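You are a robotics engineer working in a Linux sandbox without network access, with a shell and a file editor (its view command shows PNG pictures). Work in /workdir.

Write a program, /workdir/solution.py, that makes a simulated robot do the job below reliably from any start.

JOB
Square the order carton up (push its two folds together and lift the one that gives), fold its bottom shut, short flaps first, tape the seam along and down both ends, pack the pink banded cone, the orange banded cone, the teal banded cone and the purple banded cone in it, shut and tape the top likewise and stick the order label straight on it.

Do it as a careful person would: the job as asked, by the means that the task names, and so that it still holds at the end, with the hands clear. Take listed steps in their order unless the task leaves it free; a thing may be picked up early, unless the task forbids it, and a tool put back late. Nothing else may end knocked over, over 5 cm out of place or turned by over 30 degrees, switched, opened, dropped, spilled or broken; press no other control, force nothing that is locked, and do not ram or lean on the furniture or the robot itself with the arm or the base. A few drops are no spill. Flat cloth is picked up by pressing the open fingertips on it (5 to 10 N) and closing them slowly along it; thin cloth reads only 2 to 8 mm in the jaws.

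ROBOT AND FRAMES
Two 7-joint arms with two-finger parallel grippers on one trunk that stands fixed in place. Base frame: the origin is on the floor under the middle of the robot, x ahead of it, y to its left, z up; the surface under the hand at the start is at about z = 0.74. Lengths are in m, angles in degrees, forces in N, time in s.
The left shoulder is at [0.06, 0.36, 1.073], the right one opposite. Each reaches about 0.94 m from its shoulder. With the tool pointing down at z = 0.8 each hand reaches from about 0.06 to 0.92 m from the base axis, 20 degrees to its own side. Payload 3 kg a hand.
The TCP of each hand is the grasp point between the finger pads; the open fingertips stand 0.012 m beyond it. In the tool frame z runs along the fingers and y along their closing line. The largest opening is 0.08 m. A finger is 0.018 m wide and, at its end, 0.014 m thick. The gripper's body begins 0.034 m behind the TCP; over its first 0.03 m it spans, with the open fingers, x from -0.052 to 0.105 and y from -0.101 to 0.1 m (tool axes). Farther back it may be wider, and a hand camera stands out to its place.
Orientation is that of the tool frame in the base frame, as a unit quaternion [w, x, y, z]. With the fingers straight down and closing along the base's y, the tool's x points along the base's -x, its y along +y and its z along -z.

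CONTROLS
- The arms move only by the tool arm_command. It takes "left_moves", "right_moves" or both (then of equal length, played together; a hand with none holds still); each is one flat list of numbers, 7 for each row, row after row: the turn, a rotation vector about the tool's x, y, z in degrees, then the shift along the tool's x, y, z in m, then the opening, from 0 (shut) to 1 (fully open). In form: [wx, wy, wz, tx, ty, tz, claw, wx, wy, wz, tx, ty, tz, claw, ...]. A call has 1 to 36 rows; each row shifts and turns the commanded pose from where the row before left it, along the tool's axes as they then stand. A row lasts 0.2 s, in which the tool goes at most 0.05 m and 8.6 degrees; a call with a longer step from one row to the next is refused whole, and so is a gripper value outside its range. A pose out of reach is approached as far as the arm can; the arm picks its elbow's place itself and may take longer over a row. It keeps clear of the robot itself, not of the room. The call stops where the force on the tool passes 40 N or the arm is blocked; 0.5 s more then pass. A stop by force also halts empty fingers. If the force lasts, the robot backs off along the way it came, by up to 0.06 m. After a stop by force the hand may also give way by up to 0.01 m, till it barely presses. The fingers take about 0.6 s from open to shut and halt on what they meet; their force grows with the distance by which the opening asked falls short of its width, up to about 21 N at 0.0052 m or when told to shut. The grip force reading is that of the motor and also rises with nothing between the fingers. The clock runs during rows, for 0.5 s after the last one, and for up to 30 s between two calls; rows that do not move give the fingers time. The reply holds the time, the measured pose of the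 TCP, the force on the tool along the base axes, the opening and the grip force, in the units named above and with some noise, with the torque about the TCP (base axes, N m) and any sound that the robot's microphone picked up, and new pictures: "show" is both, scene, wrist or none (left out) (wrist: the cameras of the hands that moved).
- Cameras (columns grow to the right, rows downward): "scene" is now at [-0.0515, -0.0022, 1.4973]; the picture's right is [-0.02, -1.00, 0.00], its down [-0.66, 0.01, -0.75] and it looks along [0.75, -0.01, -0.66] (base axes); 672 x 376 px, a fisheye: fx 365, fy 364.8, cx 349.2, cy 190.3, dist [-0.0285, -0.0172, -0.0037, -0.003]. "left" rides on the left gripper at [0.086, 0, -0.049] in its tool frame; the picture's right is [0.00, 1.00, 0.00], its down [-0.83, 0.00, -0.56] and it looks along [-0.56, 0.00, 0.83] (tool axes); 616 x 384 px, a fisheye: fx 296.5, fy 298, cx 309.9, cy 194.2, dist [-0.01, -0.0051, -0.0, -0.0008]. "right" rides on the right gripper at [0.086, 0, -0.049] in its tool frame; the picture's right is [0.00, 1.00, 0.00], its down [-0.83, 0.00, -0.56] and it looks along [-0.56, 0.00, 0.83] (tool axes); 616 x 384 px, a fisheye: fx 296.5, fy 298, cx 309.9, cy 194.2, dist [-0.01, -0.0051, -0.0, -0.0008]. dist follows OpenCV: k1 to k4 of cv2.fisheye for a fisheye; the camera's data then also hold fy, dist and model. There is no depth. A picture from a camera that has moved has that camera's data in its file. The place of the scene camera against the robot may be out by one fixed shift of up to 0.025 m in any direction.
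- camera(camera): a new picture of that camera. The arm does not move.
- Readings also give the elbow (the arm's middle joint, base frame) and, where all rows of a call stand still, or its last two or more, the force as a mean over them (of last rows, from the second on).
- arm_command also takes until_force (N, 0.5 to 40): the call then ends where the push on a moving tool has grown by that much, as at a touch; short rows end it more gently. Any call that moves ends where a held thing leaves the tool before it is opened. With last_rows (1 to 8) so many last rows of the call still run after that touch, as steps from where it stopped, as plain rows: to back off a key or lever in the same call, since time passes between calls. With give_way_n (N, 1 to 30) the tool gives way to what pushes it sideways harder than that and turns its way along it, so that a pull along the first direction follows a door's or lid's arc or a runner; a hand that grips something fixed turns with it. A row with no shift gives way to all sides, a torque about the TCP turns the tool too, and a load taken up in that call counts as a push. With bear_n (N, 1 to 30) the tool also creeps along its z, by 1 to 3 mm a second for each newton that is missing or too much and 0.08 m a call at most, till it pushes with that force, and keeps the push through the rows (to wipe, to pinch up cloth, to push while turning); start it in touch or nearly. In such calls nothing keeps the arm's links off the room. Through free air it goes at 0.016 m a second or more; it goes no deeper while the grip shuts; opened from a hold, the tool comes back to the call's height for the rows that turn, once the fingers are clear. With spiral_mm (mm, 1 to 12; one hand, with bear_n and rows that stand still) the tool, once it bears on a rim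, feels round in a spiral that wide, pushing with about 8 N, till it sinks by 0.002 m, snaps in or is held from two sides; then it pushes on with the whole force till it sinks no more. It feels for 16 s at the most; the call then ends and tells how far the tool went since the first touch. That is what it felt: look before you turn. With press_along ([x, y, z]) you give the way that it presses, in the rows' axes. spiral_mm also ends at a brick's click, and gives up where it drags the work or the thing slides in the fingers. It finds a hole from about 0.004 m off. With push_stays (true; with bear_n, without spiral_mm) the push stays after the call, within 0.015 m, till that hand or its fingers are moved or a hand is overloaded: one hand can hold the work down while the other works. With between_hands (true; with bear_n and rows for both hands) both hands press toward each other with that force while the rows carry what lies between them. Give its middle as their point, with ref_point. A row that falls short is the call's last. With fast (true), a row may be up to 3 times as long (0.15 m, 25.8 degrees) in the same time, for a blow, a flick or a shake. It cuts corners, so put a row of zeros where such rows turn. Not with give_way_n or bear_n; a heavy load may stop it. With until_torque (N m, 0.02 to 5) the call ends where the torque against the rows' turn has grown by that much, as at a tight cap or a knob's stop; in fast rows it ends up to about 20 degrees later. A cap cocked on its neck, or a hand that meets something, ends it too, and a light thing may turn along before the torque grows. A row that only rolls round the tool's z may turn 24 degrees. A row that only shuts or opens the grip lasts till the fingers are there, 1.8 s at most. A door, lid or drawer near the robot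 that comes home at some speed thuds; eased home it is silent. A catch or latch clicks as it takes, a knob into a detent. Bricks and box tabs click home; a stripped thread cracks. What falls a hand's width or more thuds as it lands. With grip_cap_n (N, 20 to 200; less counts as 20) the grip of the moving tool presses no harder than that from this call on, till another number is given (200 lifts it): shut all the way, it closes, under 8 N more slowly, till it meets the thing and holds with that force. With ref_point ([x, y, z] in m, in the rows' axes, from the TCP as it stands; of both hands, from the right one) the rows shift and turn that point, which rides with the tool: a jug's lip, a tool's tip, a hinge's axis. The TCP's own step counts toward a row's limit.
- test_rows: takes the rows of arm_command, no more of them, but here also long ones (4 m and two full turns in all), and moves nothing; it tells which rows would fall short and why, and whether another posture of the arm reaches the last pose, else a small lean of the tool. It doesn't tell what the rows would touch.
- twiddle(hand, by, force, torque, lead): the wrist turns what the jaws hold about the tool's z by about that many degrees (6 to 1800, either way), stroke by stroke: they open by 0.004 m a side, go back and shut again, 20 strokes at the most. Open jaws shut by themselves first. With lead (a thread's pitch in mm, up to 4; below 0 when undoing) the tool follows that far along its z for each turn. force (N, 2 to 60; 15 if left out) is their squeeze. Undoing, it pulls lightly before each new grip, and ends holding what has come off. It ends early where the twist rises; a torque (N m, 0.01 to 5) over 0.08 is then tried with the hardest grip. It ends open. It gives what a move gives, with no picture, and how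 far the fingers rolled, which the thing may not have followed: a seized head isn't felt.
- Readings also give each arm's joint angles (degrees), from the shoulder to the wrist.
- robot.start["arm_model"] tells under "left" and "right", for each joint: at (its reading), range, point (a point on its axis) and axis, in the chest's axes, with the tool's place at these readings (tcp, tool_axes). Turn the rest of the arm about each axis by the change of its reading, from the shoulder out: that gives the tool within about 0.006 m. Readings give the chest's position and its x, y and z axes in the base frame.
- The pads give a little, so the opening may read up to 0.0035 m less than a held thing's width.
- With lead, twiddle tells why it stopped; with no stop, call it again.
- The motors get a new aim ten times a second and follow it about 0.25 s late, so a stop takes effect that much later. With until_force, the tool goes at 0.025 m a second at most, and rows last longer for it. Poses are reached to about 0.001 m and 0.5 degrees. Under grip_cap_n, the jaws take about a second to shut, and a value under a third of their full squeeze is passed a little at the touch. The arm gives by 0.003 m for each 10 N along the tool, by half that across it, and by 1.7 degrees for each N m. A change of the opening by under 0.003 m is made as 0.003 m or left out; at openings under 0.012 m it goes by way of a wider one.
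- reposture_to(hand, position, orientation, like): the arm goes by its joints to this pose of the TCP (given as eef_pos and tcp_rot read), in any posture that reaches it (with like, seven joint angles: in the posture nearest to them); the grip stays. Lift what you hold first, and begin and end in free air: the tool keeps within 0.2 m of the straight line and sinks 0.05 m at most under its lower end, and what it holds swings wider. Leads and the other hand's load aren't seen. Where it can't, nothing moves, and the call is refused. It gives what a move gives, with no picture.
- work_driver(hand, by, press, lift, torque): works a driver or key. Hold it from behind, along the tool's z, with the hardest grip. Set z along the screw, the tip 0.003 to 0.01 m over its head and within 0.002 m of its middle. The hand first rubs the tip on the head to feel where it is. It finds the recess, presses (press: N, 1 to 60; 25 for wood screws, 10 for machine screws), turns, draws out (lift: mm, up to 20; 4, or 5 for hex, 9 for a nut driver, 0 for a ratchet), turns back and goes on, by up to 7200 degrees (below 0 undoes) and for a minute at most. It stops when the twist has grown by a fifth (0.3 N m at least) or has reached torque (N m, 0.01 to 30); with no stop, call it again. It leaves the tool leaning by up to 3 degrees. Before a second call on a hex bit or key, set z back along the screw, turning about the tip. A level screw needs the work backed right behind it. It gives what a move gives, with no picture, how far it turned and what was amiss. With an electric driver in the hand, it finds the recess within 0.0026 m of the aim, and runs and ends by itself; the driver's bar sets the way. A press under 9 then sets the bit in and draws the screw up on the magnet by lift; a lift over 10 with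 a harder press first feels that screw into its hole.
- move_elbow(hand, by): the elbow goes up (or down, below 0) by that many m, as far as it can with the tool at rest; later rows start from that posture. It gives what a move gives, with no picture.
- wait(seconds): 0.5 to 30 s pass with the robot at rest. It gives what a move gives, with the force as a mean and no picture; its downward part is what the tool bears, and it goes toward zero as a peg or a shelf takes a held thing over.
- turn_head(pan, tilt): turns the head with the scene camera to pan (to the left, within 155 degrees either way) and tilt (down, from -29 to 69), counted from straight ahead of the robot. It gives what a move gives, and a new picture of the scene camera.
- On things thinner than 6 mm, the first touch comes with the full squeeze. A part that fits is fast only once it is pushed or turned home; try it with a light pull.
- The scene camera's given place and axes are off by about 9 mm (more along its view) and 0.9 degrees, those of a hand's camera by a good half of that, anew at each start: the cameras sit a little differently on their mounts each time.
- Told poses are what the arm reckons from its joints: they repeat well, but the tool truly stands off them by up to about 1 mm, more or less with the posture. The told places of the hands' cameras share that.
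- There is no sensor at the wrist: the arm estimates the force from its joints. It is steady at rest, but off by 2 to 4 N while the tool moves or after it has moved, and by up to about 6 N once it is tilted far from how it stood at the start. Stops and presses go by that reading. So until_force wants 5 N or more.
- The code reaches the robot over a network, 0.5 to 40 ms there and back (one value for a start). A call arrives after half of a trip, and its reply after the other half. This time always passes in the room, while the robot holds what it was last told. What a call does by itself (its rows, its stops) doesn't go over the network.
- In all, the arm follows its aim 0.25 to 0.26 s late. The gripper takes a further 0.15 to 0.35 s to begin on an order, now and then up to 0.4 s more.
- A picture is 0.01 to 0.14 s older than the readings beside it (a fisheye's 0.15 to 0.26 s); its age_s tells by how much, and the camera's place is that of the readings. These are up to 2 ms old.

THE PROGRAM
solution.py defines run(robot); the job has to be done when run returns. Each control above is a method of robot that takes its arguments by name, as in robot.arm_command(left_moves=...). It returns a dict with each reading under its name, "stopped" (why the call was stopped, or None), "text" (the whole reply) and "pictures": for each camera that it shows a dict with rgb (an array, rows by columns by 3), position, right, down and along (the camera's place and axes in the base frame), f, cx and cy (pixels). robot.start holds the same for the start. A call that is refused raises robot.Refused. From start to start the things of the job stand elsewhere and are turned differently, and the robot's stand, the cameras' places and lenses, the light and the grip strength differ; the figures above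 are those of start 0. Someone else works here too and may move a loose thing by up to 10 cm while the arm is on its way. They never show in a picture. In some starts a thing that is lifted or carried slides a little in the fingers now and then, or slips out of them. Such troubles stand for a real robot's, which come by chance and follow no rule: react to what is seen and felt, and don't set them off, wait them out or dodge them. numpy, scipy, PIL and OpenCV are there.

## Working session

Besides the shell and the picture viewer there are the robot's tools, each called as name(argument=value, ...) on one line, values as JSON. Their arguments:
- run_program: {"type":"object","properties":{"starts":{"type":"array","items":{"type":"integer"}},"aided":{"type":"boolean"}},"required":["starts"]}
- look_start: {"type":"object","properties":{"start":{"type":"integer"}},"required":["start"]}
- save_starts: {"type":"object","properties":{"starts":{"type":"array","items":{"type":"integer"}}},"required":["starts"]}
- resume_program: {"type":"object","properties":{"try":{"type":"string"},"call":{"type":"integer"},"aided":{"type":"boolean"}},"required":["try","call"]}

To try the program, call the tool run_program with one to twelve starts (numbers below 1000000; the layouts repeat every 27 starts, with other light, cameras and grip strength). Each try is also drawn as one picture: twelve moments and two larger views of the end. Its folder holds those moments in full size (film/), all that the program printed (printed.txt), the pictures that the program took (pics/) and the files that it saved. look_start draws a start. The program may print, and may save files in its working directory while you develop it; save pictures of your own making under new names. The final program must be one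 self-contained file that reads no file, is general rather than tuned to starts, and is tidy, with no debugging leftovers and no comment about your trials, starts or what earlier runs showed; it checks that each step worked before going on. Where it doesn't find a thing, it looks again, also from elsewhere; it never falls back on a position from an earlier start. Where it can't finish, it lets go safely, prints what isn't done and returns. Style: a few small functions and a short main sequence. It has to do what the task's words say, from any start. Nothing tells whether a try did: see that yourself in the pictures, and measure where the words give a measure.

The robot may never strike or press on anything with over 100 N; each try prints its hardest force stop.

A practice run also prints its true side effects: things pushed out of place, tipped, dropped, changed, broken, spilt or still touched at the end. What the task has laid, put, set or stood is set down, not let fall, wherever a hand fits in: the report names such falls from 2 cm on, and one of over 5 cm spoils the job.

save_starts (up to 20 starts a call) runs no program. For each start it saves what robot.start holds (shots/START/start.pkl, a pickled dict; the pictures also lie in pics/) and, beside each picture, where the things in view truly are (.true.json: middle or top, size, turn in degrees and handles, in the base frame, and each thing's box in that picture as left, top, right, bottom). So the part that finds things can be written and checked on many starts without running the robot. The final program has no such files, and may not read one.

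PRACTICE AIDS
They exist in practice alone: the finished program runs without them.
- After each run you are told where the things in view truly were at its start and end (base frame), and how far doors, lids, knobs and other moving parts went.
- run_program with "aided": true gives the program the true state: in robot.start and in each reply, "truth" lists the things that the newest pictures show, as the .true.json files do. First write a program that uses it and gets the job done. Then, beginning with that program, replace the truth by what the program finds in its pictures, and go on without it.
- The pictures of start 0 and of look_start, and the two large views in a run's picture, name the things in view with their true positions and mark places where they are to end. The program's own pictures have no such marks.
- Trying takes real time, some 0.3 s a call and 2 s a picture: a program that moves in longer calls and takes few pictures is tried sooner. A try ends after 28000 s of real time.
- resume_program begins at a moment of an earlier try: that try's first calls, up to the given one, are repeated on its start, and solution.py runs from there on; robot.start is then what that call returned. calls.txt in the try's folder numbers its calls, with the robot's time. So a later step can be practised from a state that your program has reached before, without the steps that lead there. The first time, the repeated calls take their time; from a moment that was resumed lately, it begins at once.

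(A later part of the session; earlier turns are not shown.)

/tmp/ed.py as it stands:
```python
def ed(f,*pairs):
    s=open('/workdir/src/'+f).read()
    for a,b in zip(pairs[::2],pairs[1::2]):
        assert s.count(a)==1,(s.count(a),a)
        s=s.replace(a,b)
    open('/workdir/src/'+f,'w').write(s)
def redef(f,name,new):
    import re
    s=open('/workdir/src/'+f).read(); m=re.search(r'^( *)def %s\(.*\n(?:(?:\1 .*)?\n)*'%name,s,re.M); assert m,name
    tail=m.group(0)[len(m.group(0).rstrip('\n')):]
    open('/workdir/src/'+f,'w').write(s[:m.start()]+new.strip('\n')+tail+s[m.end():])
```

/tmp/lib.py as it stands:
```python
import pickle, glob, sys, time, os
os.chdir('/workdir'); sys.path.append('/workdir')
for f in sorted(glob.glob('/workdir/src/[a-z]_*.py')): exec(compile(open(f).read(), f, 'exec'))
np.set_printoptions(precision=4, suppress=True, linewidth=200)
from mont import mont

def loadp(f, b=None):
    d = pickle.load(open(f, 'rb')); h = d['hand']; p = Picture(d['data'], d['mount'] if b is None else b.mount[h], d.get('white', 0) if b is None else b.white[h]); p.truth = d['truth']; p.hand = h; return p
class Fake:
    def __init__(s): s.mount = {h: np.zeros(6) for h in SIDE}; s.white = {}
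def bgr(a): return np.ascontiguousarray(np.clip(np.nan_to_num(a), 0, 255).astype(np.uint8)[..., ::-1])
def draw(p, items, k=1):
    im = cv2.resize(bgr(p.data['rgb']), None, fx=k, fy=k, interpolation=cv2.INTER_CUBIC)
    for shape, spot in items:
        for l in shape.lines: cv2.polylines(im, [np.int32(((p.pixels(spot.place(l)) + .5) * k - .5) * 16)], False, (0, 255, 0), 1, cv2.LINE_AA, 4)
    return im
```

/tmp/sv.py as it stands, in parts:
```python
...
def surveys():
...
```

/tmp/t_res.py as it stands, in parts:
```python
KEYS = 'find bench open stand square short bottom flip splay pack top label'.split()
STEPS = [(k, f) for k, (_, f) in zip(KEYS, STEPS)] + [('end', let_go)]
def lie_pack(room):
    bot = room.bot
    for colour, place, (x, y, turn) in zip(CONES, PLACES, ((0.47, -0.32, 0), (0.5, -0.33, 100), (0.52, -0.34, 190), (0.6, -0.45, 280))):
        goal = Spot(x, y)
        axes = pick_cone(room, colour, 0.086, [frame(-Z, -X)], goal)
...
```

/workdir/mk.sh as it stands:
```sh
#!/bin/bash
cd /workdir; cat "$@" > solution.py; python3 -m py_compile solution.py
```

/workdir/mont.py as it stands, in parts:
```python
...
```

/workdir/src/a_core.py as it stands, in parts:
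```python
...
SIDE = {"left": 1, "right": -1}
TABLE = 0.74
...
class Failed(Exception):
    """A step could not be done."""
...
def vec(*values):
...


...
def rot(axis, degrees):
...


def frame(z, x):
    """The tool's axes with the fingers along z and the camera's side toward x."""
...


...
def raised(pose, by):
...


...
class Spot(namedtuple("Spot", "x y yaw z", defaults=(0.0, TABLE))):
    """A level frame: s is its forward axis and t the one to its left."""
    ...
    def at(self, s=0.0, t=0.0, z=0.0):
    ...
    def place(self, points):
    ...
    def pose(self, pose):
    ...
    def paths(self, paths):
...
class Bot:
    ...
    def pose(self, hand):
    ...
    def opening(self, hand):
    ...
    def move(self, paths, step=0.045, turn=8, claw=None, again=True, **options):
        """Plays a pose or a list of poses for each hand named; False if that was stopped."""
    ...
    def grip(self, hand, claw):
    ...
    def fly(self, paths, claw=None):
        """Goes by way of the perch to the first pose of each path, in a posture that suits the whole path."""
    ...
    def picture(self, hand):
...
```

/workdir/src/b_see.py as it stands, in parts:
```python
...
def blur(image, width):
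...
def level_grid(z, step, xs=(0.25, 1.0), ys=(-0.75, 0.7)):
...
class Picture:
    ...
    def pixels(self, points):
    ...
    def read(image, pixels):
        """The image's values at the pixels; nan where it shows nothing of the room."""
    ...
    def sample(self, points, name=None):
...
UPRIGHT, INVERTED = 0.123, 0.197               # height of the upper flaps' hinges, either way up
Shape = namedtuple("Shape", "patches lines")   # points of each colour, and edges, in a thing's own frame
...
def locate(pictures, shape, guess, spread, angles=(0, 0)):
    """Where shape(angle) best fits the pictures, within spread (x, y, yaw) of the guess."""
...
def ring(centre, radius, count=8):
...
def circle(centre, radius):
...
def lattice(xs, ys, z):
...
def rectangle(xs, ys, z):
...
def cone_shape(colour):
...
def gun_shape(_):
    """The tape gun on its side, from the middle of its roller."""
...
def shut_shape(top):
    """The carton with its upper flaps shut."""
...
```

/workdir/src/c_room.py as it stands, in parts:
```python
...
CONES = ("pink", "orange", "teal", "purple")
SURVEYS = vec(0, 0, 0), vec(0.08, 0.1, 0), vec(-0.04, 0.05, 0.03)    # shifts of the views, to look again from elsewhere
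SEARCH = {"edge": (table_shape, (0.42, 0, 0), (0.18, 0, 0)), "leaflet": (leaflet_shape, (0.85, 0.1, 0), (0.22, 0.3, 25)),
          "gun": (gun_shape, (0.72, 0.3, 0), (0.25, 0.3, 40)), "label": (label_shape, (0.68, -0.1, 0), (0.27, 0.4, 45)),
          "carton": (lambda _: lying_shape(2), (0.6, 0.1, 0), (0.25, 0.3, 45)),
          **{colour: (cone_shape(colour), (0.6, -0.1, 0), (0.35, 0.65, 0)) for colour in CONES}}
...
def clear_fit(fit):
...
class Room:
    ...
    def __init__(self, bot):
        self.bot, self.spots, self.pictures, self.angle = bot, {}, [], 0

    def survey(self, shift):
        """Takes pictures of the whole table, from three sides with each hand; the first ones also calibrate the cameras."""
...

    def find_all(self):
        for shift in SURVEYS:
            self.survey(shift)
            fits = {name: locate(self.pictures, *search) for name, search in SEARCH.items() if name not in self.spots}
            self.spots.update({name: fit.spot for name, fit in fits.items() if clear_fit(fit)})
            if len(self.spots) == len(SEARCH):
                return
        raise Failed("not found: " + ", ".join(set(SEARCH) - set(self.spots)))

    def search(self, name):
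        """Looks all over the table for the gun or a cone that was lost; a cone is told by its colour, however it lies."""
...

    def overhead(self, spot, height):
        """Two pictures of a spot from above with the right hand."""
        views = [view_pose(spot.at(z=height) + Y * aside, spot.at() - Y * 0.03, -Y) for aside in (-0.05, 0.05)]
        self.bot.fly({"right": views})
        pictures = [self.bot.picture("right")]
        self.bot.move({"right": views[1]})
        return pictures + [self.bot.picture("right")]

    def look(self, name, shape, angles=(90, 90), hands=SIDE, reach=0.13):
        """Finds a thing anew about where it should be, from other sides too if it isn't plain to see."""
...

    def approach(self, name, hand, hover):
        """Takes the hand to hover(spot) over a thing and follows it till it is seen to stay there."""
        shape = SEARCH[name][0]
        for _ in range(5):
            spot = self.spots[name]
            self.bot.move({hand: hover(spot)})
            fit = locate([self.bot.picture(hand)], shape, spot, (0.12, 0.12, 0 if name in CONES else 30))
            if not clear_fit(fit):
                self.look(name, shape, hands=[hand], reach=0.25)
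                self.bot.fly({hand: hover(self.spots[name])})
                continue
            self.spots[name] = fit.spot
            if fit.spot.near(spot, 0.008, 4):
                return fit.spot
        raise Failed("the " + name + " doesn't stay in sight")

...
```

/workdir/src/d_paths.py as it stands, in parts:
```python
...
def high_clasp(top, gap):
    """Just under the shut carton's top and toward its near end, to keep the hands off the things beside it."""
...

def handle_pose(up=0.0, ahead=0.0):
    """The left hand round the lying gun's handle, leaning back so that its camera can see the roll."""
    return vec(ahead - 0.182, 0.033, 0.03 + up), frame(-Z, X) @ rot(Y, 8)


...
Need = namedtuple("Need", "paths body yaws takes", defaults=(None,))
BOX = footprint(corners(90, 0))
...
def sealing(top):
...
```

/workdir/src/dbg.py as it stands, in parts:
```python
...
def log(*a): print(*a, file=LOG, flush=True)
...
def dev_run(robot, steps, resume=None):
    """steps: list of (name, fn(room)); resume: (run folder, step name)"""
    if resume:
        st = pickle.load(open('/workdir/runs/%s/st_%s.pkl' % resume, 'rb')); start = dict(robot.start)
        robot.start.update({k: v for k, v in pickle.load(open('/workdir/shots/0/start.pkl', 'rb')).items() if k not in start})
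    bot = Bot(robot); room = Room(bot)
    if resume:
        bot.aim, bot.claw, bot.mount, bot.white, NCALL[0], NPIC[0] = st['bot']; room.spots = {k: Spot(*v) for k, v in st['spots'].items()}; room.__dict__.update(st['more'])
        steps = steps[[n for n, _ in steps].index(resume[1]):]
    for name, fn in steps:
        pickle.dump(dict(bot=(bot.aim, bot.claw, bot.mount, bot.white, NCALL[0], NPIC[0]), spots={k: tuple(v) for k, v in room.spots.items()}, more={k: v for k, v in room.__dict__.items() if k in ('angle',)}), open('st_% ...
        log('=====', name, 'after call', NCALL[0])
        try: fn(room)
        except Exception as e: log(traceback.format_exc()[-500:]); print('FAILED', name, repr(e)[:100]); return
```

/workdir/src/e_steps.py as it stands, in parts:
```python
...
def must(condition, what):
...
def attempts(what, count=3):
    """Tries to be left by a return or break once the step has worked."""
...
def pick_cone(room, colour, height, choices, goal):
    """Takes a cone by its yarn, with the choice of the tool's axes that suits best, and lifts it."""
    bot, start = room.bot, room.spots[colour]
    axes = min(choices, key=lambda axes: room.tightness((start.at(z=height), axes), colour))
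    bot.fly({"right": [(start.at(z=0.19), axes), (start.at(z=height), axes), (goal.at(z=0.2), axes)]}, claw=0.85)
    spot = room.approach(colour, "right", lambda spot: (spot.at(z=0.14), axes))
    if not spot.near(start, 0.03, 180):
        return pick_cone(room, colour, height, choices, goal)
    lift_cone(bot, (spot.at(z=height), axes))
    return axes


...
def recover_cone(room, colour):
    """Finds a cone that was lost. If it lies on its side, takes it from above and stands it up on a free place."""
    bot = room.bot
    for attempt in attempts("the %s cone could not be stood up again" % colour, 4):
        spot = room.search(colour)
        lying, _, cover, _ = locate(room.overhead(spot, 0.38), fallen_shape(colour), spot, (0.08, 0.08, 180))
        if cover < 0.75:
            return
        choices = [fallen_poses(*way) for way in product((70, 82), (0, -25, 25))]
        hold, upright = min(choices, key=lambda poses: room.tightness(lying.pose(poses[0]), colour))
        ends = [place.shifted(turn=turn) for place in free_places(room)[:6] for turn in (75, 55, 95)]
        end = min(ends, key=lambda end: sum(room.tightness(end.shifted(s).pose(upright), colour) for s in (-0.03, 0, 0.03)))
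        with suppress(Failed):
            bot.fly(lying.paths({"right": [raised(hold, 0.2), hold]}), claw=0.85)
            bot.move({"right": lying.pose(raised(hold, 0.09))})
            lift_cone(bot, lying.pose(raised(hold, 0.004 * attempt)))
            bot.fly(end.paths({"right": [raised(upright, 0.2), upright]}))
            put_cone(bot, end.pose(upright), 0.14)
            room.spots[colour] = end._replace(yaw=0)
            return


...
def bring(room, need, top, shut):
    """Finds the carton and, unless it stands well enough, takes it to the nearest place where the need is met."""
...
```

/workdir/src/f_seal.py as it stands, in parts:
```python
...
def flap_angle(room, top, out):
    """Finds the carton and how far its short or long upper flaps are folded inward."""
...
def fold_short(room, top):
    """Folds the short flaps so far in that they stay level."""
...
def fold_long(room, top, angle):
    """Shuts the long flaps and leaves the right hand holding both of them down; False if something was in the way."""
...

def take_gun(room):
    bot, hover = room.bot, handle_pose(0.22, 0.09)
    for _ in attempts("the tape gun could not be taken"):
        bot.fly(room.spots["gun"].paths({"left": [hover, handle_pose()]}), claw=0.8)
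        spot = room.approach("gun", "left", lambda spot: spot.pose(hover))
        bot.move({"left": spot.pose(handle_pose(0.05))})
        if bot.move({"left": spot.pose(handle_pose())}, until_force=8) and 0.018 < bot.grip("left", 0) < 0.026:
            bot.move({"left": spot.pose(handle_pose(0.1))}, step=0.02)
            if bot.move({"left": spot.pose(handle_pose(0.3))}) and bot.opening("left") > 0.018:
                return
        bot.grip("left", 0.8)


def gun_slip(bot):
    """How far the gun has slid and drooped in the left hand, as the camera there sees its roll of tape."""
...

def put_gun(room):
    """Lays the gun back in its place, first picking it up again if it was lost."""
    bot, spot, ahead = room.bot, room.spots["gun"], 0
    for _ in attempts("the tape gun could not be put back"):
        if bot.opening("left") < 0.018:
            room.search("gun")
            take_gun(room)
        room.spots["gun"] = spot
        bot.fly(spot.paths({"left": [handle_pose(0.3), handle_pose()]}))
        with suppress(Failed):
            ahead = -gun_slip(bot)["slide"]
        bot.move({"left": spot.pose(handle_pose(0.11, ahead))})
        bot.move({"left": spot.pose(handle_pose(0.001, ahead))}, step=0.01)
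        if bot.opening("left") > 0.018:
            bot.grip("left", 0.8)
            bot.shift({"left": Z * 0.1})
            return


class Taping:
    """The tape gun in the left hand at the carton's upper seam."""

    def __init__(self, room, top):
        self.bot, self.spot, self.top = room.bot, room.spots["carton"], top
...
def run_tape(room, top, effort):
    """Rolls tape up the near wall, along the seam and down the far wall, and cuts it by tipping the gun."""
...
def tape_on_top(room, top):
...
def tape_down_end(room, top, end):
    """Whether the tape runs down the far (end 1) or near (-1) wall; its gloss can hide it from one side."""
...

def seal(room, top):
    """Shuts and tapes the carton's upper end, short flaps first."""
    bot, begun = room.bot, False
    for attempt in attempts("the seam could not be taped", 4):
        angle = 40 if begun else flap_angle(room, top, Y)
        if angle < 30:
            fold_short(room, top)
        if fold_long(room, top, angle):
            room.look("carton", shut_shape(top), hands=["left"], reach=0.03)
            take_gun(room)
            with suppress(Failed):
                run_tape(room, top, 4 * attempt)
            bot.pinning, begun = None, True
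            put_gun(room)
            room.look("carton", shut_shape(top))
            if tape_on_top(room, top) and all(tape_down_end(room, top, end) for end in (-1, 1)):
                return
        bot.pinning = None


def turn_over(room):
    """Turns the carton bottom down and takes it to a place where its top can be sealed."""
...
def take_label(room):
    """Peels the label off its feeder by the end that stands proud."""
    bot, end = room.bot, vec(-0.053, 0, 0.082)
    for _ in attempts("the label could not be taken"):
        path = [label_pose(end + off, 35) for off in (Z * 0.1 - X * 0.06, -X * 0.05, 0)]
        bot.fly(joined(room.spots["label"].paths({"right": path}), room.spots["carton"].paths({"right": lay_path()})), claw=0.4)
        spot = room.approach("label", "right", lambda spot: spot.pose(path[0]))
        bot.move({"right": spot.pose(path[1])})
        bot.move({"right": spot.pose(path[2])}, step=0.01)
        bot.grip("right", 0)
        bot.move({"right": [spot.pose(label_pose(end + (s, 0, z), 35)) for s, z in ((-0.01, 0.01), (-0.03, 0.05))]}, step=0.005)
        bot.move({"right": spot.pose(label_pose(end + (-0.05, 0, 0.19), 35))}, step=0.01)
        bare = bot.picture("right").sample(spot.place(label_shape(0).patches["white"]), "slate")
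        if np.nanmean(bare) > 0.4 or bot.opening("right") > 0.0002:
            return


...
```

View /workdir/v/a.png

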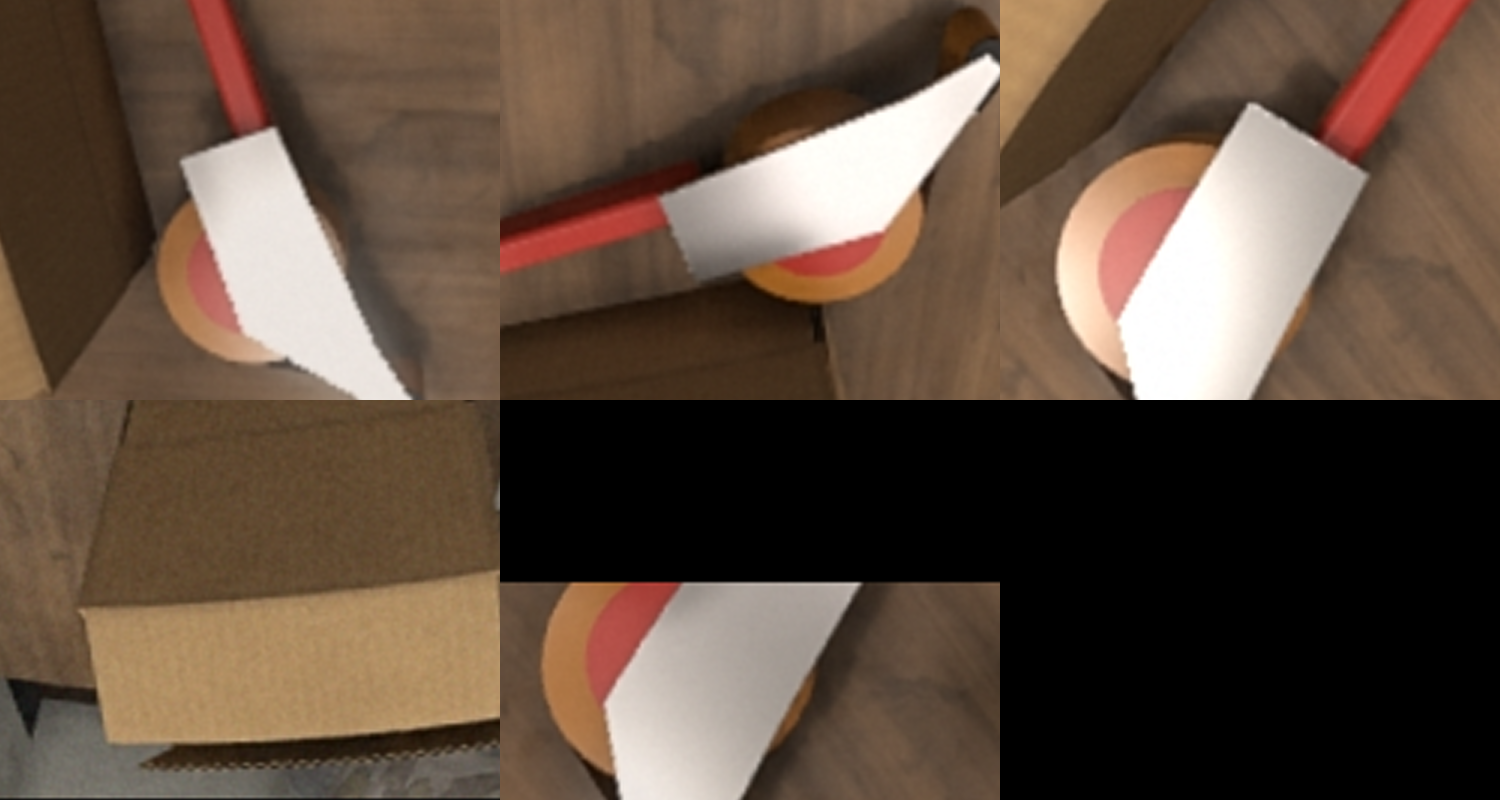

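```bash
cd /workdir; cat > /tmp/e1.py <<'EOF'
exec(open('/tmp/ed.py').read())
redef('b_see.py','gun_shape','''def gun_shape(side):
    """The tape gun lying with its roll up (side 1), from the middle of its roller, or turned over about its handle (-1)."""
    hub, top = vec(-0.105, 0.033 + 0.0258 * side, 0.055), 0.042 if side > 0 else 0.031
    core, rims = ring(hub, 0.028), circle(hub, 0.038) + circle(hub, 0.0535)
    if side < 0:
        core, rims = core[5:], [line for line in rims if line[:, 1].mean() < hub[1]]
    return lambda _: Shape({"red": [*core, *lattice(np.linspace(-0.27, -0.18, 4), (0.027, 0.039), top - 0.002)]},
                           rims + rectangle((-0.292, -0.166), (0.022, 0.044), top))
''')
ed('c_room.py','"gun": (gun_shape, ','"gun": (gun_shape(1), ')
EOF
python3 /tmp/e1.py; cat > /tmp/gs.py <<'EOF'
exec(open('/tmp/lib.py').read())
import warnings; warnings.simplefilter('ignore')
ims=[]
for run in sys.argv[1:]:
    run=glob.glob('runs/'+run+'*')[0]
    fs=sorted(glob.glob(run+'/p*search.survey*')); import re
    cols=re.findall(r'fit (\S*search\S*) \[\] (\S+)',open(run+'/log.txt').read())
    for k in range(0,len(fs)-5,6):
        P=[loadp(f) for f in fs[k:k+6]]; T={}
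        for p in P: T.update(p.truth)
        t=T.get('red tape gun'); out=''
        grid=level_grid(TABLE+0.03,0.01,ys=(-0.9,0.6))
        seen=blur(sum(np.sqrt(blur(np.nan_to_num(p.sample(grid,'red')),1.5)) for p in P),1); g=grid.reshape(-1,3)[seen.argmax()]
        for side in (1,-1):
            f=locate(P,gun_shape(side),(*g[:2],0),(0.28,0.28,180))
            out+=' | %d %s h%s c%.2f s%.2f'%(side,np.round(f.spot[:3],3),np.round(f.spot.at(-0.23,0.033)[:2],3),f.cover,f.sharpness)
            if side<0 and t['tilt']>90:
                for p in (P[2],P[4]):
                    c=p.pixels(vec(*t['centre'])); im=draw(p,[(gun_shape(side)(0),f.spot)],2); ims.append(cv2.warpAffine(im,np.float32([[1,0,250-2*c[0]],[0,1,200-2*c[1]]]),(500,400)))
        print(run[5:],t['handles'],t['yaw'],t['tilt'],'blob',g[:2],'%.2f'%seen.max(),out)
if ims: cv2.imwrite('v/a.png',np.vstack([np.hstack(ims[0::2][:3]),np.hstack(ims[1::2][:3])]))
EOF
python3 /tmp/gs.py 087_start172 088_start193 095_start2002
```

```text
087_start172 [[0.423, 0.206, 0.769]] 26.0 0 blob [0.53 0.3 ] 3.14  | 1 [ 0.648  0.282 26.65 ] h[0.428 0.209] c0.83 s0.64 | -1 [ 0.608  0.356 45.154] h[0.422 0.216] c0.51 s0.53
088_start193 [[0.545, 0.253, 0.769]] 2.0 0 blob [0.69 0.29] 3.49  | 1 [0.781 0.228 2.   ] h[0.55  0.252] c0.97 s0.67 | -1 [ 0.774  0.312 21.248] h[0.548 0.259] c0.74 s0.56
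088_start193 [[0.545, 0.253, 0.769]] 2.0 0 blob [0.69 0.29] 3.51  | 1 [0.781 0.228 2.018] h[0.55  0.253] c0.97 s0.67 | -1 [ 0.775  0.313 21.381] h[0.548 0.26 ] c0.74 s0.55
088_start193 [[0.605, 0.129, 0.769]] 33.0 0 blob [0.72 0.23] 3.67  | 1 [ 0.819  0.23  33.446] h[0.609 0.131] c0.78 s0.60 | -1 [ 0.764  0.304 57.322] h[0.612 0.129] c0.61 s0.55
095_start2002 [[0.545, 0.253, 0.769]] 2.0 0 blob [0.69 0.29] 3.53  | 1 [0.782 0.228 1.835] h[0.551 0.254] c0.98 s0.67 | -1 [ 0.777  0.312 20.641] h[0.55  0.262] c0.73 s0.57
095_start2002 [[0.486, 0.151, 0.761]] 19.0 176 blob [0.51 0.16] 2.08  | 1 [ 0.718  0.103 -3.02 ] h[0.49  0.148] c0.28 s0.42 | -1 [ 0.718  0.194 18.67 ] h[0.489 0.152] c0.69 s0.52
095_start2002 [[0.486, 0.151, 0.761]] 19.0 176 blob [0.63 0.13] 1.53  | 1 [0.711 0.131 1.464] h[0.48  0.158] c0.18 s0.37 | -1 [ 0.718  0.197 19.409] h[0.49  0.152] c0.57 s0.44
095_start2002 [[0.486, 0.151, 0.761]] 19.0 176 blob [0.5  0.16] 2.08  | 1 [0.715 0.137 4.718] h[0.483 0.151] c0.27 s0.43 | -1 [ 0.717  0.196 19.042] h[0.489 0.152] c0.64 s0.52
```

```bash
cd /workdir; cat > /tmp/e1.py <<'EOF'
exec(open('/tmp/ed.py').read())
import re
s=open('/workdir/src/c_room.py').read()
a=s.index('    def find_all(self):'); b=s.index('    def overhead(self')
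s=s[:a]+'''    def surveys(self, what):
        """Surveys, each from other places, to be left once what is looked for is found."""
        for shift in (vec(0, 0, 0), vec(0.08, 0.1, 0), vec(-0.04, 0.05, 0.03)):
            yield self.survey(shift)
        raise Failed(what + " could not be found")

    def find_all(self):
        for _ in self.surveys("some of the things"):
            fits = {name: locate(self.pictures, *search) for name, search in SEARCH.items() if name not in self.spots}
            self.spots.update({name: fit.spot for name, fit in fits.items() if clear_fit(fit)})
            if len(self.spots) == len(SEARCH):
                self.gun_place = self.spots["gun"]
                return

    def blotches(self, colour, what):
        """For each survey that shows the colour, where on the table most of it is."""
        grid = level_grid(TABLE + 0.03, 0.01, ys=(-0.9, 0.6))
        for _ in self.surveys(what):
            seen = blur(sum(np.sqrt(blur(np.nan_to_num(picture.sample(grid, colour)), 1.5)) for picture in self.pictures), 1)
            if seen.max() > 1.2:
                yield Spot(*grid.reshape(-1, 3)[seen.argmax(), :2])

    def search_gun(self):
        """Looks all over the table for the gun that was lost, and tells on which side it lies."""
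        for blotch in self.blotches("red", "the tape gun"):
            fits = {side: locate(self.pictures, gun_shape(side), blotch, (0.28, 0.28, 180)) for side in (1, -1)}
            side = max(fits, key=lambda side: fits[side].cover + fits[side].sharpness)
            if clear_fit(fits[side]):
                self.spots["gun"] = fits[side].spot
                return side

'''+s[b:]
s=s.replace('''SURVEYS = vec(0, 0, 0), vec(0.08, 0.1, 0), vec(-0.04, 0.05, 0.03)    # shifts of the views, to look again from elsewhere
''','')
s=s.replace('self.bot, self.spots, self.pictures, self.angle = bot, {}, [], 0','self.bot, self.spots, self.pictures, self.angle, self.gun_place = bot, {}, [], 0, None')
s=s.replace('def approach(self, name, hand, hover):','def approach(self, name, shape, hand, hover):').replace('''        shape = SEARCH[name][0]
        for _ in range(5):''','''        for _ in range(5):''')
open('/workdir/src/c_room.py','w').write(s)
ed('e_steps.py','spot = room.search(colour)','spot = room.spots[colour] = next(room.blotches(colour, "the %s cone" % colour))',
'room.approach(colour, "right"','room.approach(colour, cone_shape(colour), "right"')
ed('f_seal.py','room.approach("label", "right"','room.approach("label", label_shape, "right"')
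redef('f_seal.py','take_gun','''def take_gun(room, side=1):
    bot, hover, low = room.bot, handle_pose(0.22, 0.09), handle_pose(0 if side > 0 else -0.007)
    for _ in attempts("the tape gun could not be taken"):
        bot.fly(room.spots["gun"].paths({"left": [hover, low]}), claw=0.8)
        spot = room.approach("gun", gun_shape(side), "left", lambda spot: spot.pose(hover))
        bot.move({"left": spot.pose(handle_pose(0.05))})
        if bot.move({"left": spot.pose(low)}, until_force=8) and 0.018 < bot.grip("left", 0) < 0.026:
            bot.move({"left": spot.pose(handle_pose(0.1))}, step=0.02)
            if bot.move({"left": spot.pose(handle_pose(0.3))}) and bot.opening("left") > 0.018:
                return
        bot.grip("left", 0.8)


def turn_gun(bot):
    """Hangs the gun, which the left hand holds by its wrong side, from the right hand, and takes it back turned round."""
    point = vec(0.47, -0.1, 1.24)
    level, away, hold = ((point + Y * t, frame(-Y, x) @ rot(Y, 17)) for t, x in ((0.17, X), (0.17, -Z), (0, -Z)))
    spin = [(point + Z * 0.095, frame(-Z, x)) for x in (-X, -Y, X)]
    bot.fly({"left": [level, away, hold], "right": [raised(spin[0], 0.06), *spin]})
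    bot.grip("right", 1)
    bot.move({"left": [away, hold]})
    bot.move({"right": spin[0]}, step=0.02)
    must(bot.grip("right", 0) > 0.018, "the tape gun could not be handed over")
    bot.grip("left", 0.9)
    for hand, path in (("left", away), ("right", spin), ("left", hold)):
        bot.move({hand: path}, step=0.03)
    bot.grip("left", 0)
    bot.grip("right", 1)
    bot.shift({"right": Z * 0.06})
    bot.move({"left": [away, level]})


def fetch_gun(room, top):
    """Finds the gun that was lost, slides the carton clear of it and takes it up the right way round."""
    side = room.search_gun()
    bring(room, Need(high_clasp(top, 0.025), BOX, (-15, 25), "gun"), top, shut=True)
    take_gun(room, side)
    if side < 0:
        turn_gun(room.bot)
''')
redef('f_seal.py','put_gun','''def put_gun(room):
    """Lays the held gun back in its place; False if it was lost."""
    bot, spot, ahead = room.bot, room.gun_place, 0
    if bot.claw["left"] > 0 or bot.opening("left") < 0.018:
        return False
    bot.fly(spot.paths({"left": [handle_pose(0.3), handle_pose()]}))
    with suppress(Failed):
        ahead = -gun_slip(bot)["slide"]
    bot.move({"left": spot.pose(handle_pose(0.11, ahead))})
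    bot.move({"left": spot.pose(handle_pose(0.001, ahead))}, step=0.01)
    held, room.spots["gun"] = bot.opening("left") > 0.018, spot
    bot.grip("left", 0.8)
    bot.shift({"left": Z * 0.1})
    return held


def return_gun(room, top):
    for _ in attempts("the tape gun could not be put back", 4):
        if put_gun(room):
            return
        with suppress(Failed):
            fetch_gun(room, top)
''')
redef('f_seal.py','seal','''def seal(room, top):
    """Shuts and tapes the carton's upper end, short flaps first."""
    bot, begun = room.bot, False
    for attempt in attempts("the seam could not be taped", 4):
        if begun:
            bring(room, sealing(top), top, shut=True)
        angle = 40 if begun else flap_angle(room, top, Y)
        if angle < 30:
            fold_short(room, top)
        if fold_long(room, top, angle):
            room.look("carton", shut_shape(top), hands=["left"], reach=0.03)
            with suppress(Failed):
                take_gun(room)
                run_tape(room, top, 4 * attempt)
            bot.pinning, begun = None, True
            return_gun(room, top)
            room.look("carton", shut_shape(top))
            if tape_on_top(room, top) and all(tape_down_end(room, top, end) for end in (-1, 1)):
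                return
        bot.pinning = None
''')
ed('g_main.py','''    with suppress(Failed):
        if bot.claw["left"] == 0 and bot.opening("left") > 0.018:
            put_gun(room)
''','''    put_gun(room)
''')
ed('dbg.py',"room.__dict__.update(st['more'])","room.__dict__.update(st['more']); room.gun_place = room.spots['gun']")
EOF
python3 /tmp/e1.py; cat /tmp/res.sh; grep -n "" runs/095_start2002/calls.txt | sed -n 312,322p | cut -c1-150
```

```text
#!/bin/bash
# usage: res.sh steps-file run step   -> builds solution.py for a resume, prints the call number
cd /workdir; sed "s/dev_run(robot, STEPS)/dev_run(robot, STEPS, ('$2', '$3'))/" $1 > /tmp/t_res.py; ./mk.sh src/[a-z]_*.py src/dbg.py /tmp/t_res.py; grep "===== $3" runs/$2/log.txt
312:312 500.0 s arm_command
313:313 501.5 s arm_command
314:314 505.4 s reposture_to
315:315 506.1 s arm_command
316:316 507.1 s wait
317:317 507.1 s camera
318:318 510.4 s arm_command
319:319 514.2 s reposture_to
320:320 518.2 s reposture_to
321:321 519.4 s arm_command
322:322 520.1 s arm_command
```

```bash
cd /workdir; cat > /tmp/t_gun.py <<'EOF'
def fix(room):
    bot = room.bot; bot.aim = {h: bot.pose(h) for h in SIDE}; bot.claw.update(left=0, right=1); room.spots['carton'] = Spot(0.531, 0.004, 13.3)
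    return_gun(room, INVERTED)
    bring(room, sealing(INVERTED), INVERTED, shut=True)
    seal(room, INVERTED)
STEPS = [('bottom', fix), ('end', let_go)]
def run(robot): dev_run(robot, STEPS)
EOF
/tmp/res.sh /tmp/t_gun.py 095_start2002 bottom
```

```text
===== bottom after call 262
```

resume_program(try="095_start2002", call=317, aided=true)

```text
start 2002: the program ran to its end; ended at 826 s after 232 calls; force stops 0; side effects: order gun is still touched; picture: runs/096_start2002/film.png
truly, at the start (base frame, m): pink banded cone middle [0.603, -0.298, 0.787], turned -167.0 degrees; order carton inside top [0.559, 0.003, 0.818], turned -55.0 degrees; orange banded cone middle [0.528, -0.409, 0.787], turned 29.0 degrees; teal banded cone middle [0.474, -0.309, 0.787], turned -25.0 degrees; purple banded cone middle [0.708, -0.437, 0.787], turned -36.0 degrees; order label middle [0.716, -0.272, 0.815], turned -93.0 degrees; order carton left wall middle [0.587, 0.059, 0.748], turned to 2.0 degrees (shut 90.0, open 0.0); order carton left bottom flap middle [0.509, 0.004, 0.748], turned to 0.0 degrees (shut 90.0, open 0.0); order carton front bottom flap middle [0.523, -0.022, 0.742], turned to 0.0 degrees (shut 90.0, open 0.0); order carton left top flap middle [0.665, 0.113, 0.748], turned to 0.0 degrees (shut 90.0, open 0.0); order carton back wall middle [0.69, -0.089, 0.751], turned to 178.0 degrees (shut 90.0, open 0.0); order carton front top flap middle [0.685, 0.091, 0.742], turned to 0.0 degrees (shut 90.0, open 0.0); order carton back bottom flap middle [0.609, -0.145, 0.751], turned to 0.0 degrees (shut 90.0, open 0.0); order carton back top flap middle [0.771, -0.032, 0.751], turned to 0.0 degrees (shut 90.0, open 0.0);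 order carton right bottom flap middle [0.629, -0.168, 0.744], turned to -0.0 degrees (shut 90.0, open 0.0); red tape gun middle [0.638, 0.273, 0.769], turned 2.0 degrees
truly, at the end (base frame, m): order carton middle [0.539, 0.019, 0.876], turned -170.0 degrees; pink banded cone middle [0.565, -0.7, 0.787], turned -167.0 degrees; order carton inside top [0.552, -0.057, 0.931], turned -170.0 degrees; orange banded cone middle [0.525, -0.6, 0.787], turned 29.0 degrees; teal banded cone middle [0.635, -0.6, 0.787], turned -25.0 degrees; purple banded cone middle [0.446, -0.67, 0.787], turned -36.0 degrees; order label middle [0.716, -0.272, 0.815], turned -93.0 degrees; red tape gun middle [0.582, 0.178, 0.767], turned 8.0 degrees; order carton front top flap middle [0.539, 0.02, 0.778], turned to -0.9 degrees (shut 90.0, open 0.0); order carton front bottom flap middle [0.544, -0.011, 0.96], turned to 53.0 degrees (shut 90.0, open 0.0); order carton left top flap middle [0.66, -0.038, 0.782], turned to -1.3 degrees (shut 90.0, open 0.0); order carton left wall middle [0.66, -0.038, 0.876], turned to 91.5 degrees (shut 90.0, open 0.0); order carton right top flap middle [0.45, -0.074, 0.782], turned to 1.1 degrees (shut 90.0, open 0.0); order carton left bottom flap middle [0.622, -0.045, 0.934], turned to 88.4 degrees (shut 90.0, open 0.0); order carton right wall middle [0.449, -0.075, 0.876], turned to 91.5 degrees (shut 90.0, open 0.0); order carton right bottom flap middle [0.486, -0.067, 0.934], turned to 88.4 degrees (shut 90.0, open 0.0)
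truly, parts that move: order carton left wall turns from 90 (shut) to 0 (open) degrees: 2 at the start, 2 to 135 on the way, 91.5 at the end; order carton left bottom flap turns from 90 (shut) to 0 (open) degrees: 0 at the start, 0 to 99.3 on the way, 88.4 at the end; order carton front bottom flap turns from 90 (shut) to 0 (open) degrees: 0 at the start, -1.4 to 90.4 on the way, 53 at the end; order carton left top flap turns from 90 (shut) to 0 (open) degrees: 0 at the start, -1.6 to 0 on the way, -1.3 at the end; order carton back wall turns from 90 (shut) to 0 (open) degrees: 178 at the start, 45 to 178 on the way, 88.5 at the end; order carton front top flap turns from 90 (shut) to 0 (open) degrees: 0 at the start, -0.9 to 4.5 on the way, -0.9 at the end; order carton back bottom flap turns from 90 (shut) to 0 (open) degrees: 0 at the start, -21.8 to 90.3 on the way, 53 at the end; order carton back top flap turns from 90 (shut) to 0 (open) degrees: 0 at the start, -1.1 to 2.6 on the way, 1.4 at the end
FAILED bottom Failed('the tape gun could not be put back')
```

```bash
cd /workdir; cat runs/096_start2002/log.txt | sed 's/ guess [^ ]*//' | cut -c1-210 | head -70
```

```text
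===== bottom after call 262
  fit fetch_gun/search_gun [] red 714,98,-6.0 a0 c0.25 s0.44
  fit fetch_gun/search_gun [] red 716,196,19.3 a0 c0.69 s0.53
  fit bring/look [46, 47] card 533,3,13.0 a-6 c0.99 s0.45 true 534,4,12.7 bbf=53 bw=88 fbf=53 lbf=89 lw=92 rbf=89 rw=92
  plan fetch_gun/bring 554,-58,9.4 cost 0.15 here 2.46
[294 553] shove/take_between | l 468,105,927 e0,0,0 a0 F2,-1,0 o80 | r 519,-117,927 e0,0,0 a0 F1,2,0 o80 
[295 555] shove/take_between | l 474,82,926 e-1,8,-1 a0 F-4,20,3 o80 | r 516,-97,926 e4,-10,-1 a0 F4,-17,-2 o80 
[296 558] shove/take_between | l 501,27,926 e1,8,-1 a0 F-2,18,0 o80 | r 531,-155,926 e3,-8,-1 a0 F4,-14,-3 o80 
[297 559] shove/unclasp | l 496,48,927 e0,0,0 a0 F3,-3,0 o80 | r 533,-176,926 e0,0,-1 a0 F0,3,-1 o80 
  fit bring/look [48, 49] card 553,-56,9.9 a-2 c0.96 s0.44 true 554,-56,9.7 bbf=53 bw=88 fbf=53 lbf=88 lw=92 rbf=88 rw=92
  plan fetch_gun/bring 554,-58,9.8 cost 0.02 here 0.02
[309 580] take_gun/approach | l 618,197,990 e0,0,0 a0 F1,0,-1 o64 
  fit take_gun/approach [50] red 718,195,18.7 a0 c0.82 s0.48
[312 582] fetch_gun/take_gun | l 536,168,821 e0,0,1 a0 F1,0,0 o64 
[313 584] fetch_gun/take_gun | l 536,167,806 e0,-1,43 a1 F1,-2,2 o64 !q24,22,-3,138,-16,14,-125 STOP stopped in row 1 (left hand): the force on the tool changed by as much
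[314 584] fetch_gun/take_gun | l 536,167,806 e0,0,0 a1 F0,-2,2 o64 
AGAIN the tape gun could not be taken
[318 590] take_gun/approach | l 621,197,990 e0,0,0 a0 F0,-1,-1 o64 
  fit take_gun/approach [51] red 719,194,17.6 a0 c0.82 s0.47
[321 593] fetch_gun/take_gun | l 537,170,820 e1,0,0 a0 F2,0,0 o64 
[322 594] fetch_gun/take_gun | l 537,169,806 e1,-1,43 a0 F1,0,2 o64 !q24,22,-3,138,-15,14,-127 STOP stopped in row 1 (left hand): the force on the tool changed by as much
[323 595] fetch_gun/take_gun | l 536,170,806 e-1,1,0 a0 F3,0,3 o64 
AGAIN the tape gun could not be taken
[327 601] take_gun/approach | l 622,198,990 e0,0,0 a0 F0,-1,-2 o64 
  fit take_gun/approach [52] red 721,190,15.6 a0 c0.82 s0.47
[330 604] fetch_gun/take_gun | l 536,173,820 e0,0,0 a0 F1,1,1 o64 
[331 606] fetch_gun/take_gun | l 537,172,806 e0,-1,43 a1 F0,-2,2 o64 !q23,22,-2,138,-15,14,-129 STOP stopped in row 1 (left hand): the force on the tool changed by as much
[332 606] fetch_gun/take_gun | l 537,172,806 e0,0,0 a0 F0,-2,2 o64 
AGAIN the tape gun could not be put back
  fit fetch_gun/search_gun [] red 715,99,-6.4 a0 c0.39 s0.39
  fit fetch_gun/search_gun [] red 719,191,15.5 a0 c0.91 s0.53
  fit bring/look [59, 60] card 553,-56,9.9 a-4 c0.97 s0.44 true 554,-56,9.7 bbf=53 bw=88 fbf=53 lbf=88 lw=92 rbf=88 rw=92
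  plan fetch_gun/bring 553,-56,9.9 cost 0.01 here 0.01
[363 652] take_gun/approach | l 622,199,990 e0,0,0 a0 F2,0,0 o64 
  fit take_gun/approach [61] red 721,190,15.1 a0 c0.82 s0.47
[366 654] fetch_gun/take_gun | l 536,174,820 e-1,0,0 a0 F2,-1,1 o64 
[367 656] fetch_gun/take_gun | l 537,172,806 e0,-2,43 a0 F0,-1,2 o64 !q24,22,-3,138,-14,14,-130 STOP stopped in row 1 (left hand): the force on the tool changed by as much
[368 657] fetch_gun/take_gun | l 537,174,806 e0,1,0 a0 F1,-1,3 o64 
AGAIN the tape gun could not be taken
[372 663] take_gun/approach | l 623,197,990 e0,0,0 a0 F2,0,-1 o64 
  fit take_gun/approach [62] red 722,189,14.1 a0 c0.82 s0.48
[375 665] fetch_gun/take_gun | l 538,176,820 e0,0,0 a0 F1,0,1 o64 
[376 667] fetch_gun/take_gun | l 538,175,806 e1,-1,43 a1 F0,-1,1 o64 !q22,22,-2,138,-15,13,-131 STOP stopped in row 1 (left hand): the force on the tool changed by as much
[377 668] fetch_gun/take_gun | l 538,176,807 e0,1,0 a0 F-1,-1,3 o64 
AGAIN the tape gun could not be taken
[381 676] take_gun/approach | l 624,198,990 e-1,0,0 a0 F1,0,-1 o64 
  fit take_gun/approach [63] red 722,187,13.2 a0 c0.82 s0.47
[384 678] fetch_gun/take_gun | l 537,177,820 e-1,0,0 a0 F2,0,0 o64 
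[385 680] fetch_gun/take_gun | l 537,177,806 e0,-1,43 a0 F2,-2,1 o64 !q23,22,-3,138,-13,14,-133 STOP stopped in row 1 (left hand): the force on the tool changed by as much
[386 681] fetch_gun/take_gun | l 537,177,806 e0,0,0 a0 F2,-2,1 o64 
AGAIN the tape gun could not be put back
  fit fetch_gun/search_gun [] red 258,155,-168.5 a0 c0.52 s0.38
  fit fetch_gun/search_gun [] red 721,187,13.1 a0 c0.89 s0.53
  fit bring/look [70, 71] card 553,-56,10.2 a-3 c0.97 s0.44 true 554,-56,9.7 bbf=53 bw=88 fbf=53 lbf=88 lw=92 rbf=88 rw=92
  plan fetch_gun/bring 553,-56,10.2 cost 0.01 here 0.01
[417 725] take_gun/approach | l 624,199,990 e0,0,0 a0 F1,-1,-2 o64 
  fit take_gun/approach [72] red 722,186,12.6 a0 c0.82 s0.48
[420 728] fetch_gun/take_gun | l 538,179,820 e1,0,0 a0 F1,0,0 o64 
[421 729] fetch_gun/take_gun | l 538,177,806 e1,-1,43 a0 F0,-3,3 o64 !q23,22,-3,138,-14,13,-134 STOP stopped in row 1 (left hand): the force on the tool changed by as much
[422 730] fetch_gun/take_gun | l 538,177,806 e0,0,0 a0 F0,-3,3 o64 
AGAIN the tape gun could not be taken
[426 738] take_gun/approach | l 625,198,991 e-1,0,1 a0 F1,-1,0 o64 
  fit take_gun/approach [73] red 723,187,12.0 a0 c0.82 s0.48
[429 740] fetch_gun/take_gun | l 538,181,821 e0,0,1 a0 F1,-1,0 o64 
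[430 742] fetch_gun/take_gun | l 538,180,806 e0,-1,43 a1 F-1,-2,3 o64 !q21,22,-2,139,-14,13,-134 STOP stopped in row 1 (left hand): the force on the tool changed by as much
[431 743] fetch_gun/take_gun | l 538,180,806 e0,0,0 a0 F0,-2,3 o64 
AGAIN the tape gun could not be taken
[435 749] take_gun/approach | l 626,200,990 e0,1,0 a0 F1,0,0 o64 
  fit take_gun/approach [74] red 723,186,11.4 a0 c0.82 s0.48
[438 752] fetch_gun/take_gun | l 538,182,820 e0,0,0 a0 F1,-1,0 o64 
```

```bash
cd /workdir; python3 - <<'EOF'
exec(open('/tmp/lib.py').read())
run='runs/096_start2002'; ims=[]
for n,sp in ((50,Spot(0.718,0.195,18.7)),(73,Spot(0.723,0.187,12.0))):
    p=loadp(glob.glob(run+'/p%03d_*'%n)[0])
    for z in (0.056,0.032):
        s,t=np.meshgrid(np.arange(-0.32,0.03,0.0005),np.arange(0.11,-0.06,-0.0005))
        im=bgr(np.exp(p.sample(sp.place(np.dstack([s,t,0*s+z]))))-4)
        for v in (-0.3,-0.25,-0.2,-0.182,-0.15): c=int((v+0.32)/0.0005); im[:,c]=(0,255,0)
        for v in (0.033,0.001,0.065): im[int((0.11-v)/0.0005)]=(255,0,0)
        ims.append(im)
cv2.imwrite('v/a.png',np.vstack([np.hstack(ims[:2]),np.hstack(ims[2:])]))
EOF
```

```text
(no output)
```

View /workdir/v/a.png

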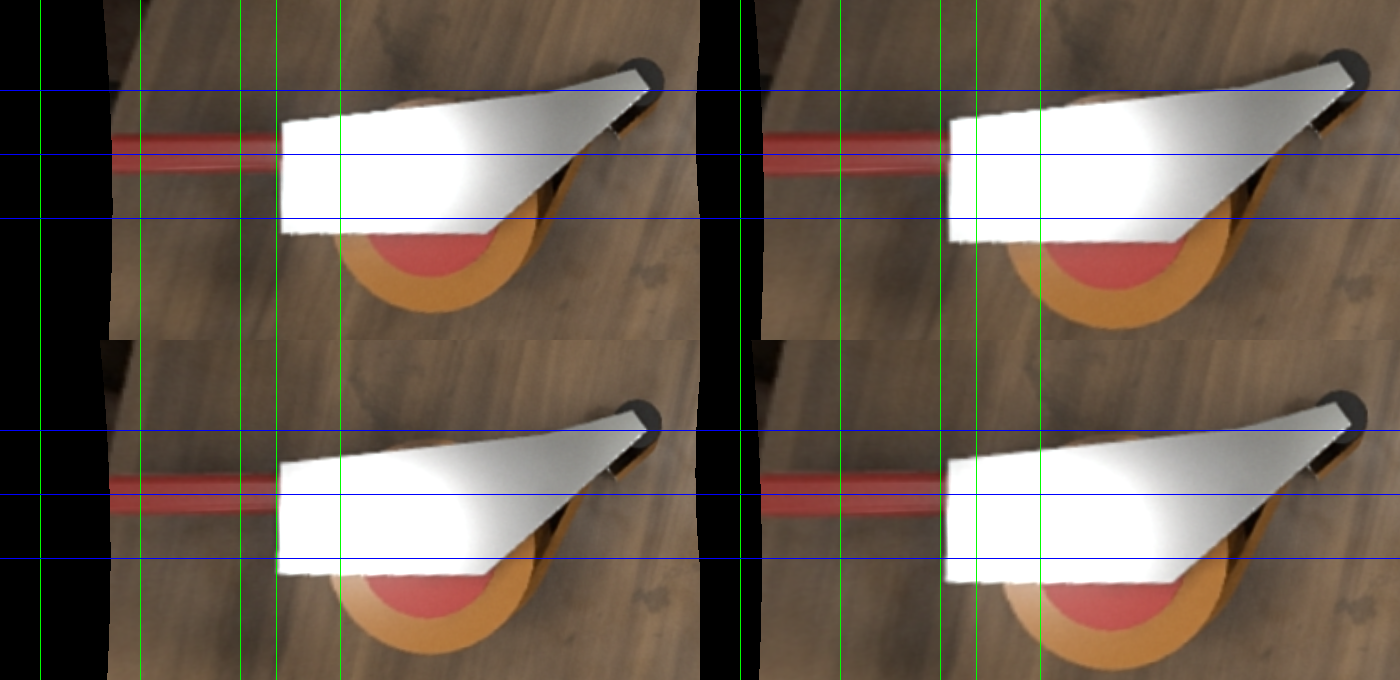

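```bash
cd /workdir; cat > /tmp/e1.py <<'EOF'
exec(open('/tmp/ed.py').read())
ed('d_paths.py','''def handle_pose(up=0.0, ahead=0.0):''','''def handle_pose(up=0.0, ahead=0.0, lean=8):''','frame(-Z, X) @ rot(Y, 8)','frame(-Z, X) @ rot(Y, lean)')
redef('f_seal.py','take_gun','''def take_gun(room, side=1):
    """Takes the gun up by its handle; with its plate up (side -1), the fingers slant in under that."""
    bot, hover = room.bot, handle_pose(0.22, 0.09)
    point, axes = low = handle_pose() if side > 0 else handle_pose(-0.005, -0.008, 29)
    for _ in attempts("the tape gun could not be taken"):
        bot.fly(room.spots["gun"].paths({"left": [hover, low]}), claw=0.8)
        spot = room.approach("gun", gun_shape(side), "left", lambda spot: spot.pose(hover))
        bot.move({"left": spot.pose((point - 0.055 * axes[:, 2], axes))})
        if bot.move({"left": spot.pose(low)}, until_force=8) and 0.018 < bot.grip("left", 0) < 0.026:
            bot.move({"left": spot.pose(raised(low, 0.1))}, step=0.02)
            if bot.move({"left": spot.pose(raised(low, 0.3))}) and bot.opening("left") > 0.018:
                return
        bot.grip("left", 0.8)
''')
redef('f_seal.py','turn_gun','''def turn_gun(bot):
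    """Hangs the gun, which the left hand holds by its wrong side, from the right hand, and takes it back turned round."""
    def beside(gap, lean, roller=-Z):
        return vec(0.47, gap - 0.1, 1.24), frame(-Y, roller) @ rot(Y, lean)

    spin = [(vec(0.47, -0.1, 1.33), frame(-Z, x)) for x in (-Y, -X, Y)]
    bot.fly({"left": [beside(0.17, 26, X), beside(0.17, 26), beside(0, 26)], "right": [raised(spin[0], 0.06), *spin]})
    bot.grip("right", 0.8)
    bot.move({"left": [beside(0.17, 26), beside(0, 26)]})
    bot.move({"right": spin[0]}, step=0.02)
    must(bot.grip("right", 0) > 0.018, "the tape gun could not be handed over")
    bot.grip("left", 0.9)
    for hand, path in (("left", beside(0.17, 8)), ("right", spin), ("left", beside(0, 8))):
        bot.move({hand: path}, step=0.03)
    bot.grip("left", 0)
    bot.grip("right", 0.8)
    bot.shift({"right": Z * 0.06})
    bot.move({"left": [beside(0.17, 8), beside(0.17, 8, X)]})
''')
EOF
python3 /tmp/e1.py; sed -i "s/^def run(robot)/ONCE += ['put back twice']\ndef run(robot)/" /tmp/t_gun.py; /tmp/res.sh /tmp/t_gun.py 095_start2002 bottom
```

```text
===== bottom after call 262
```

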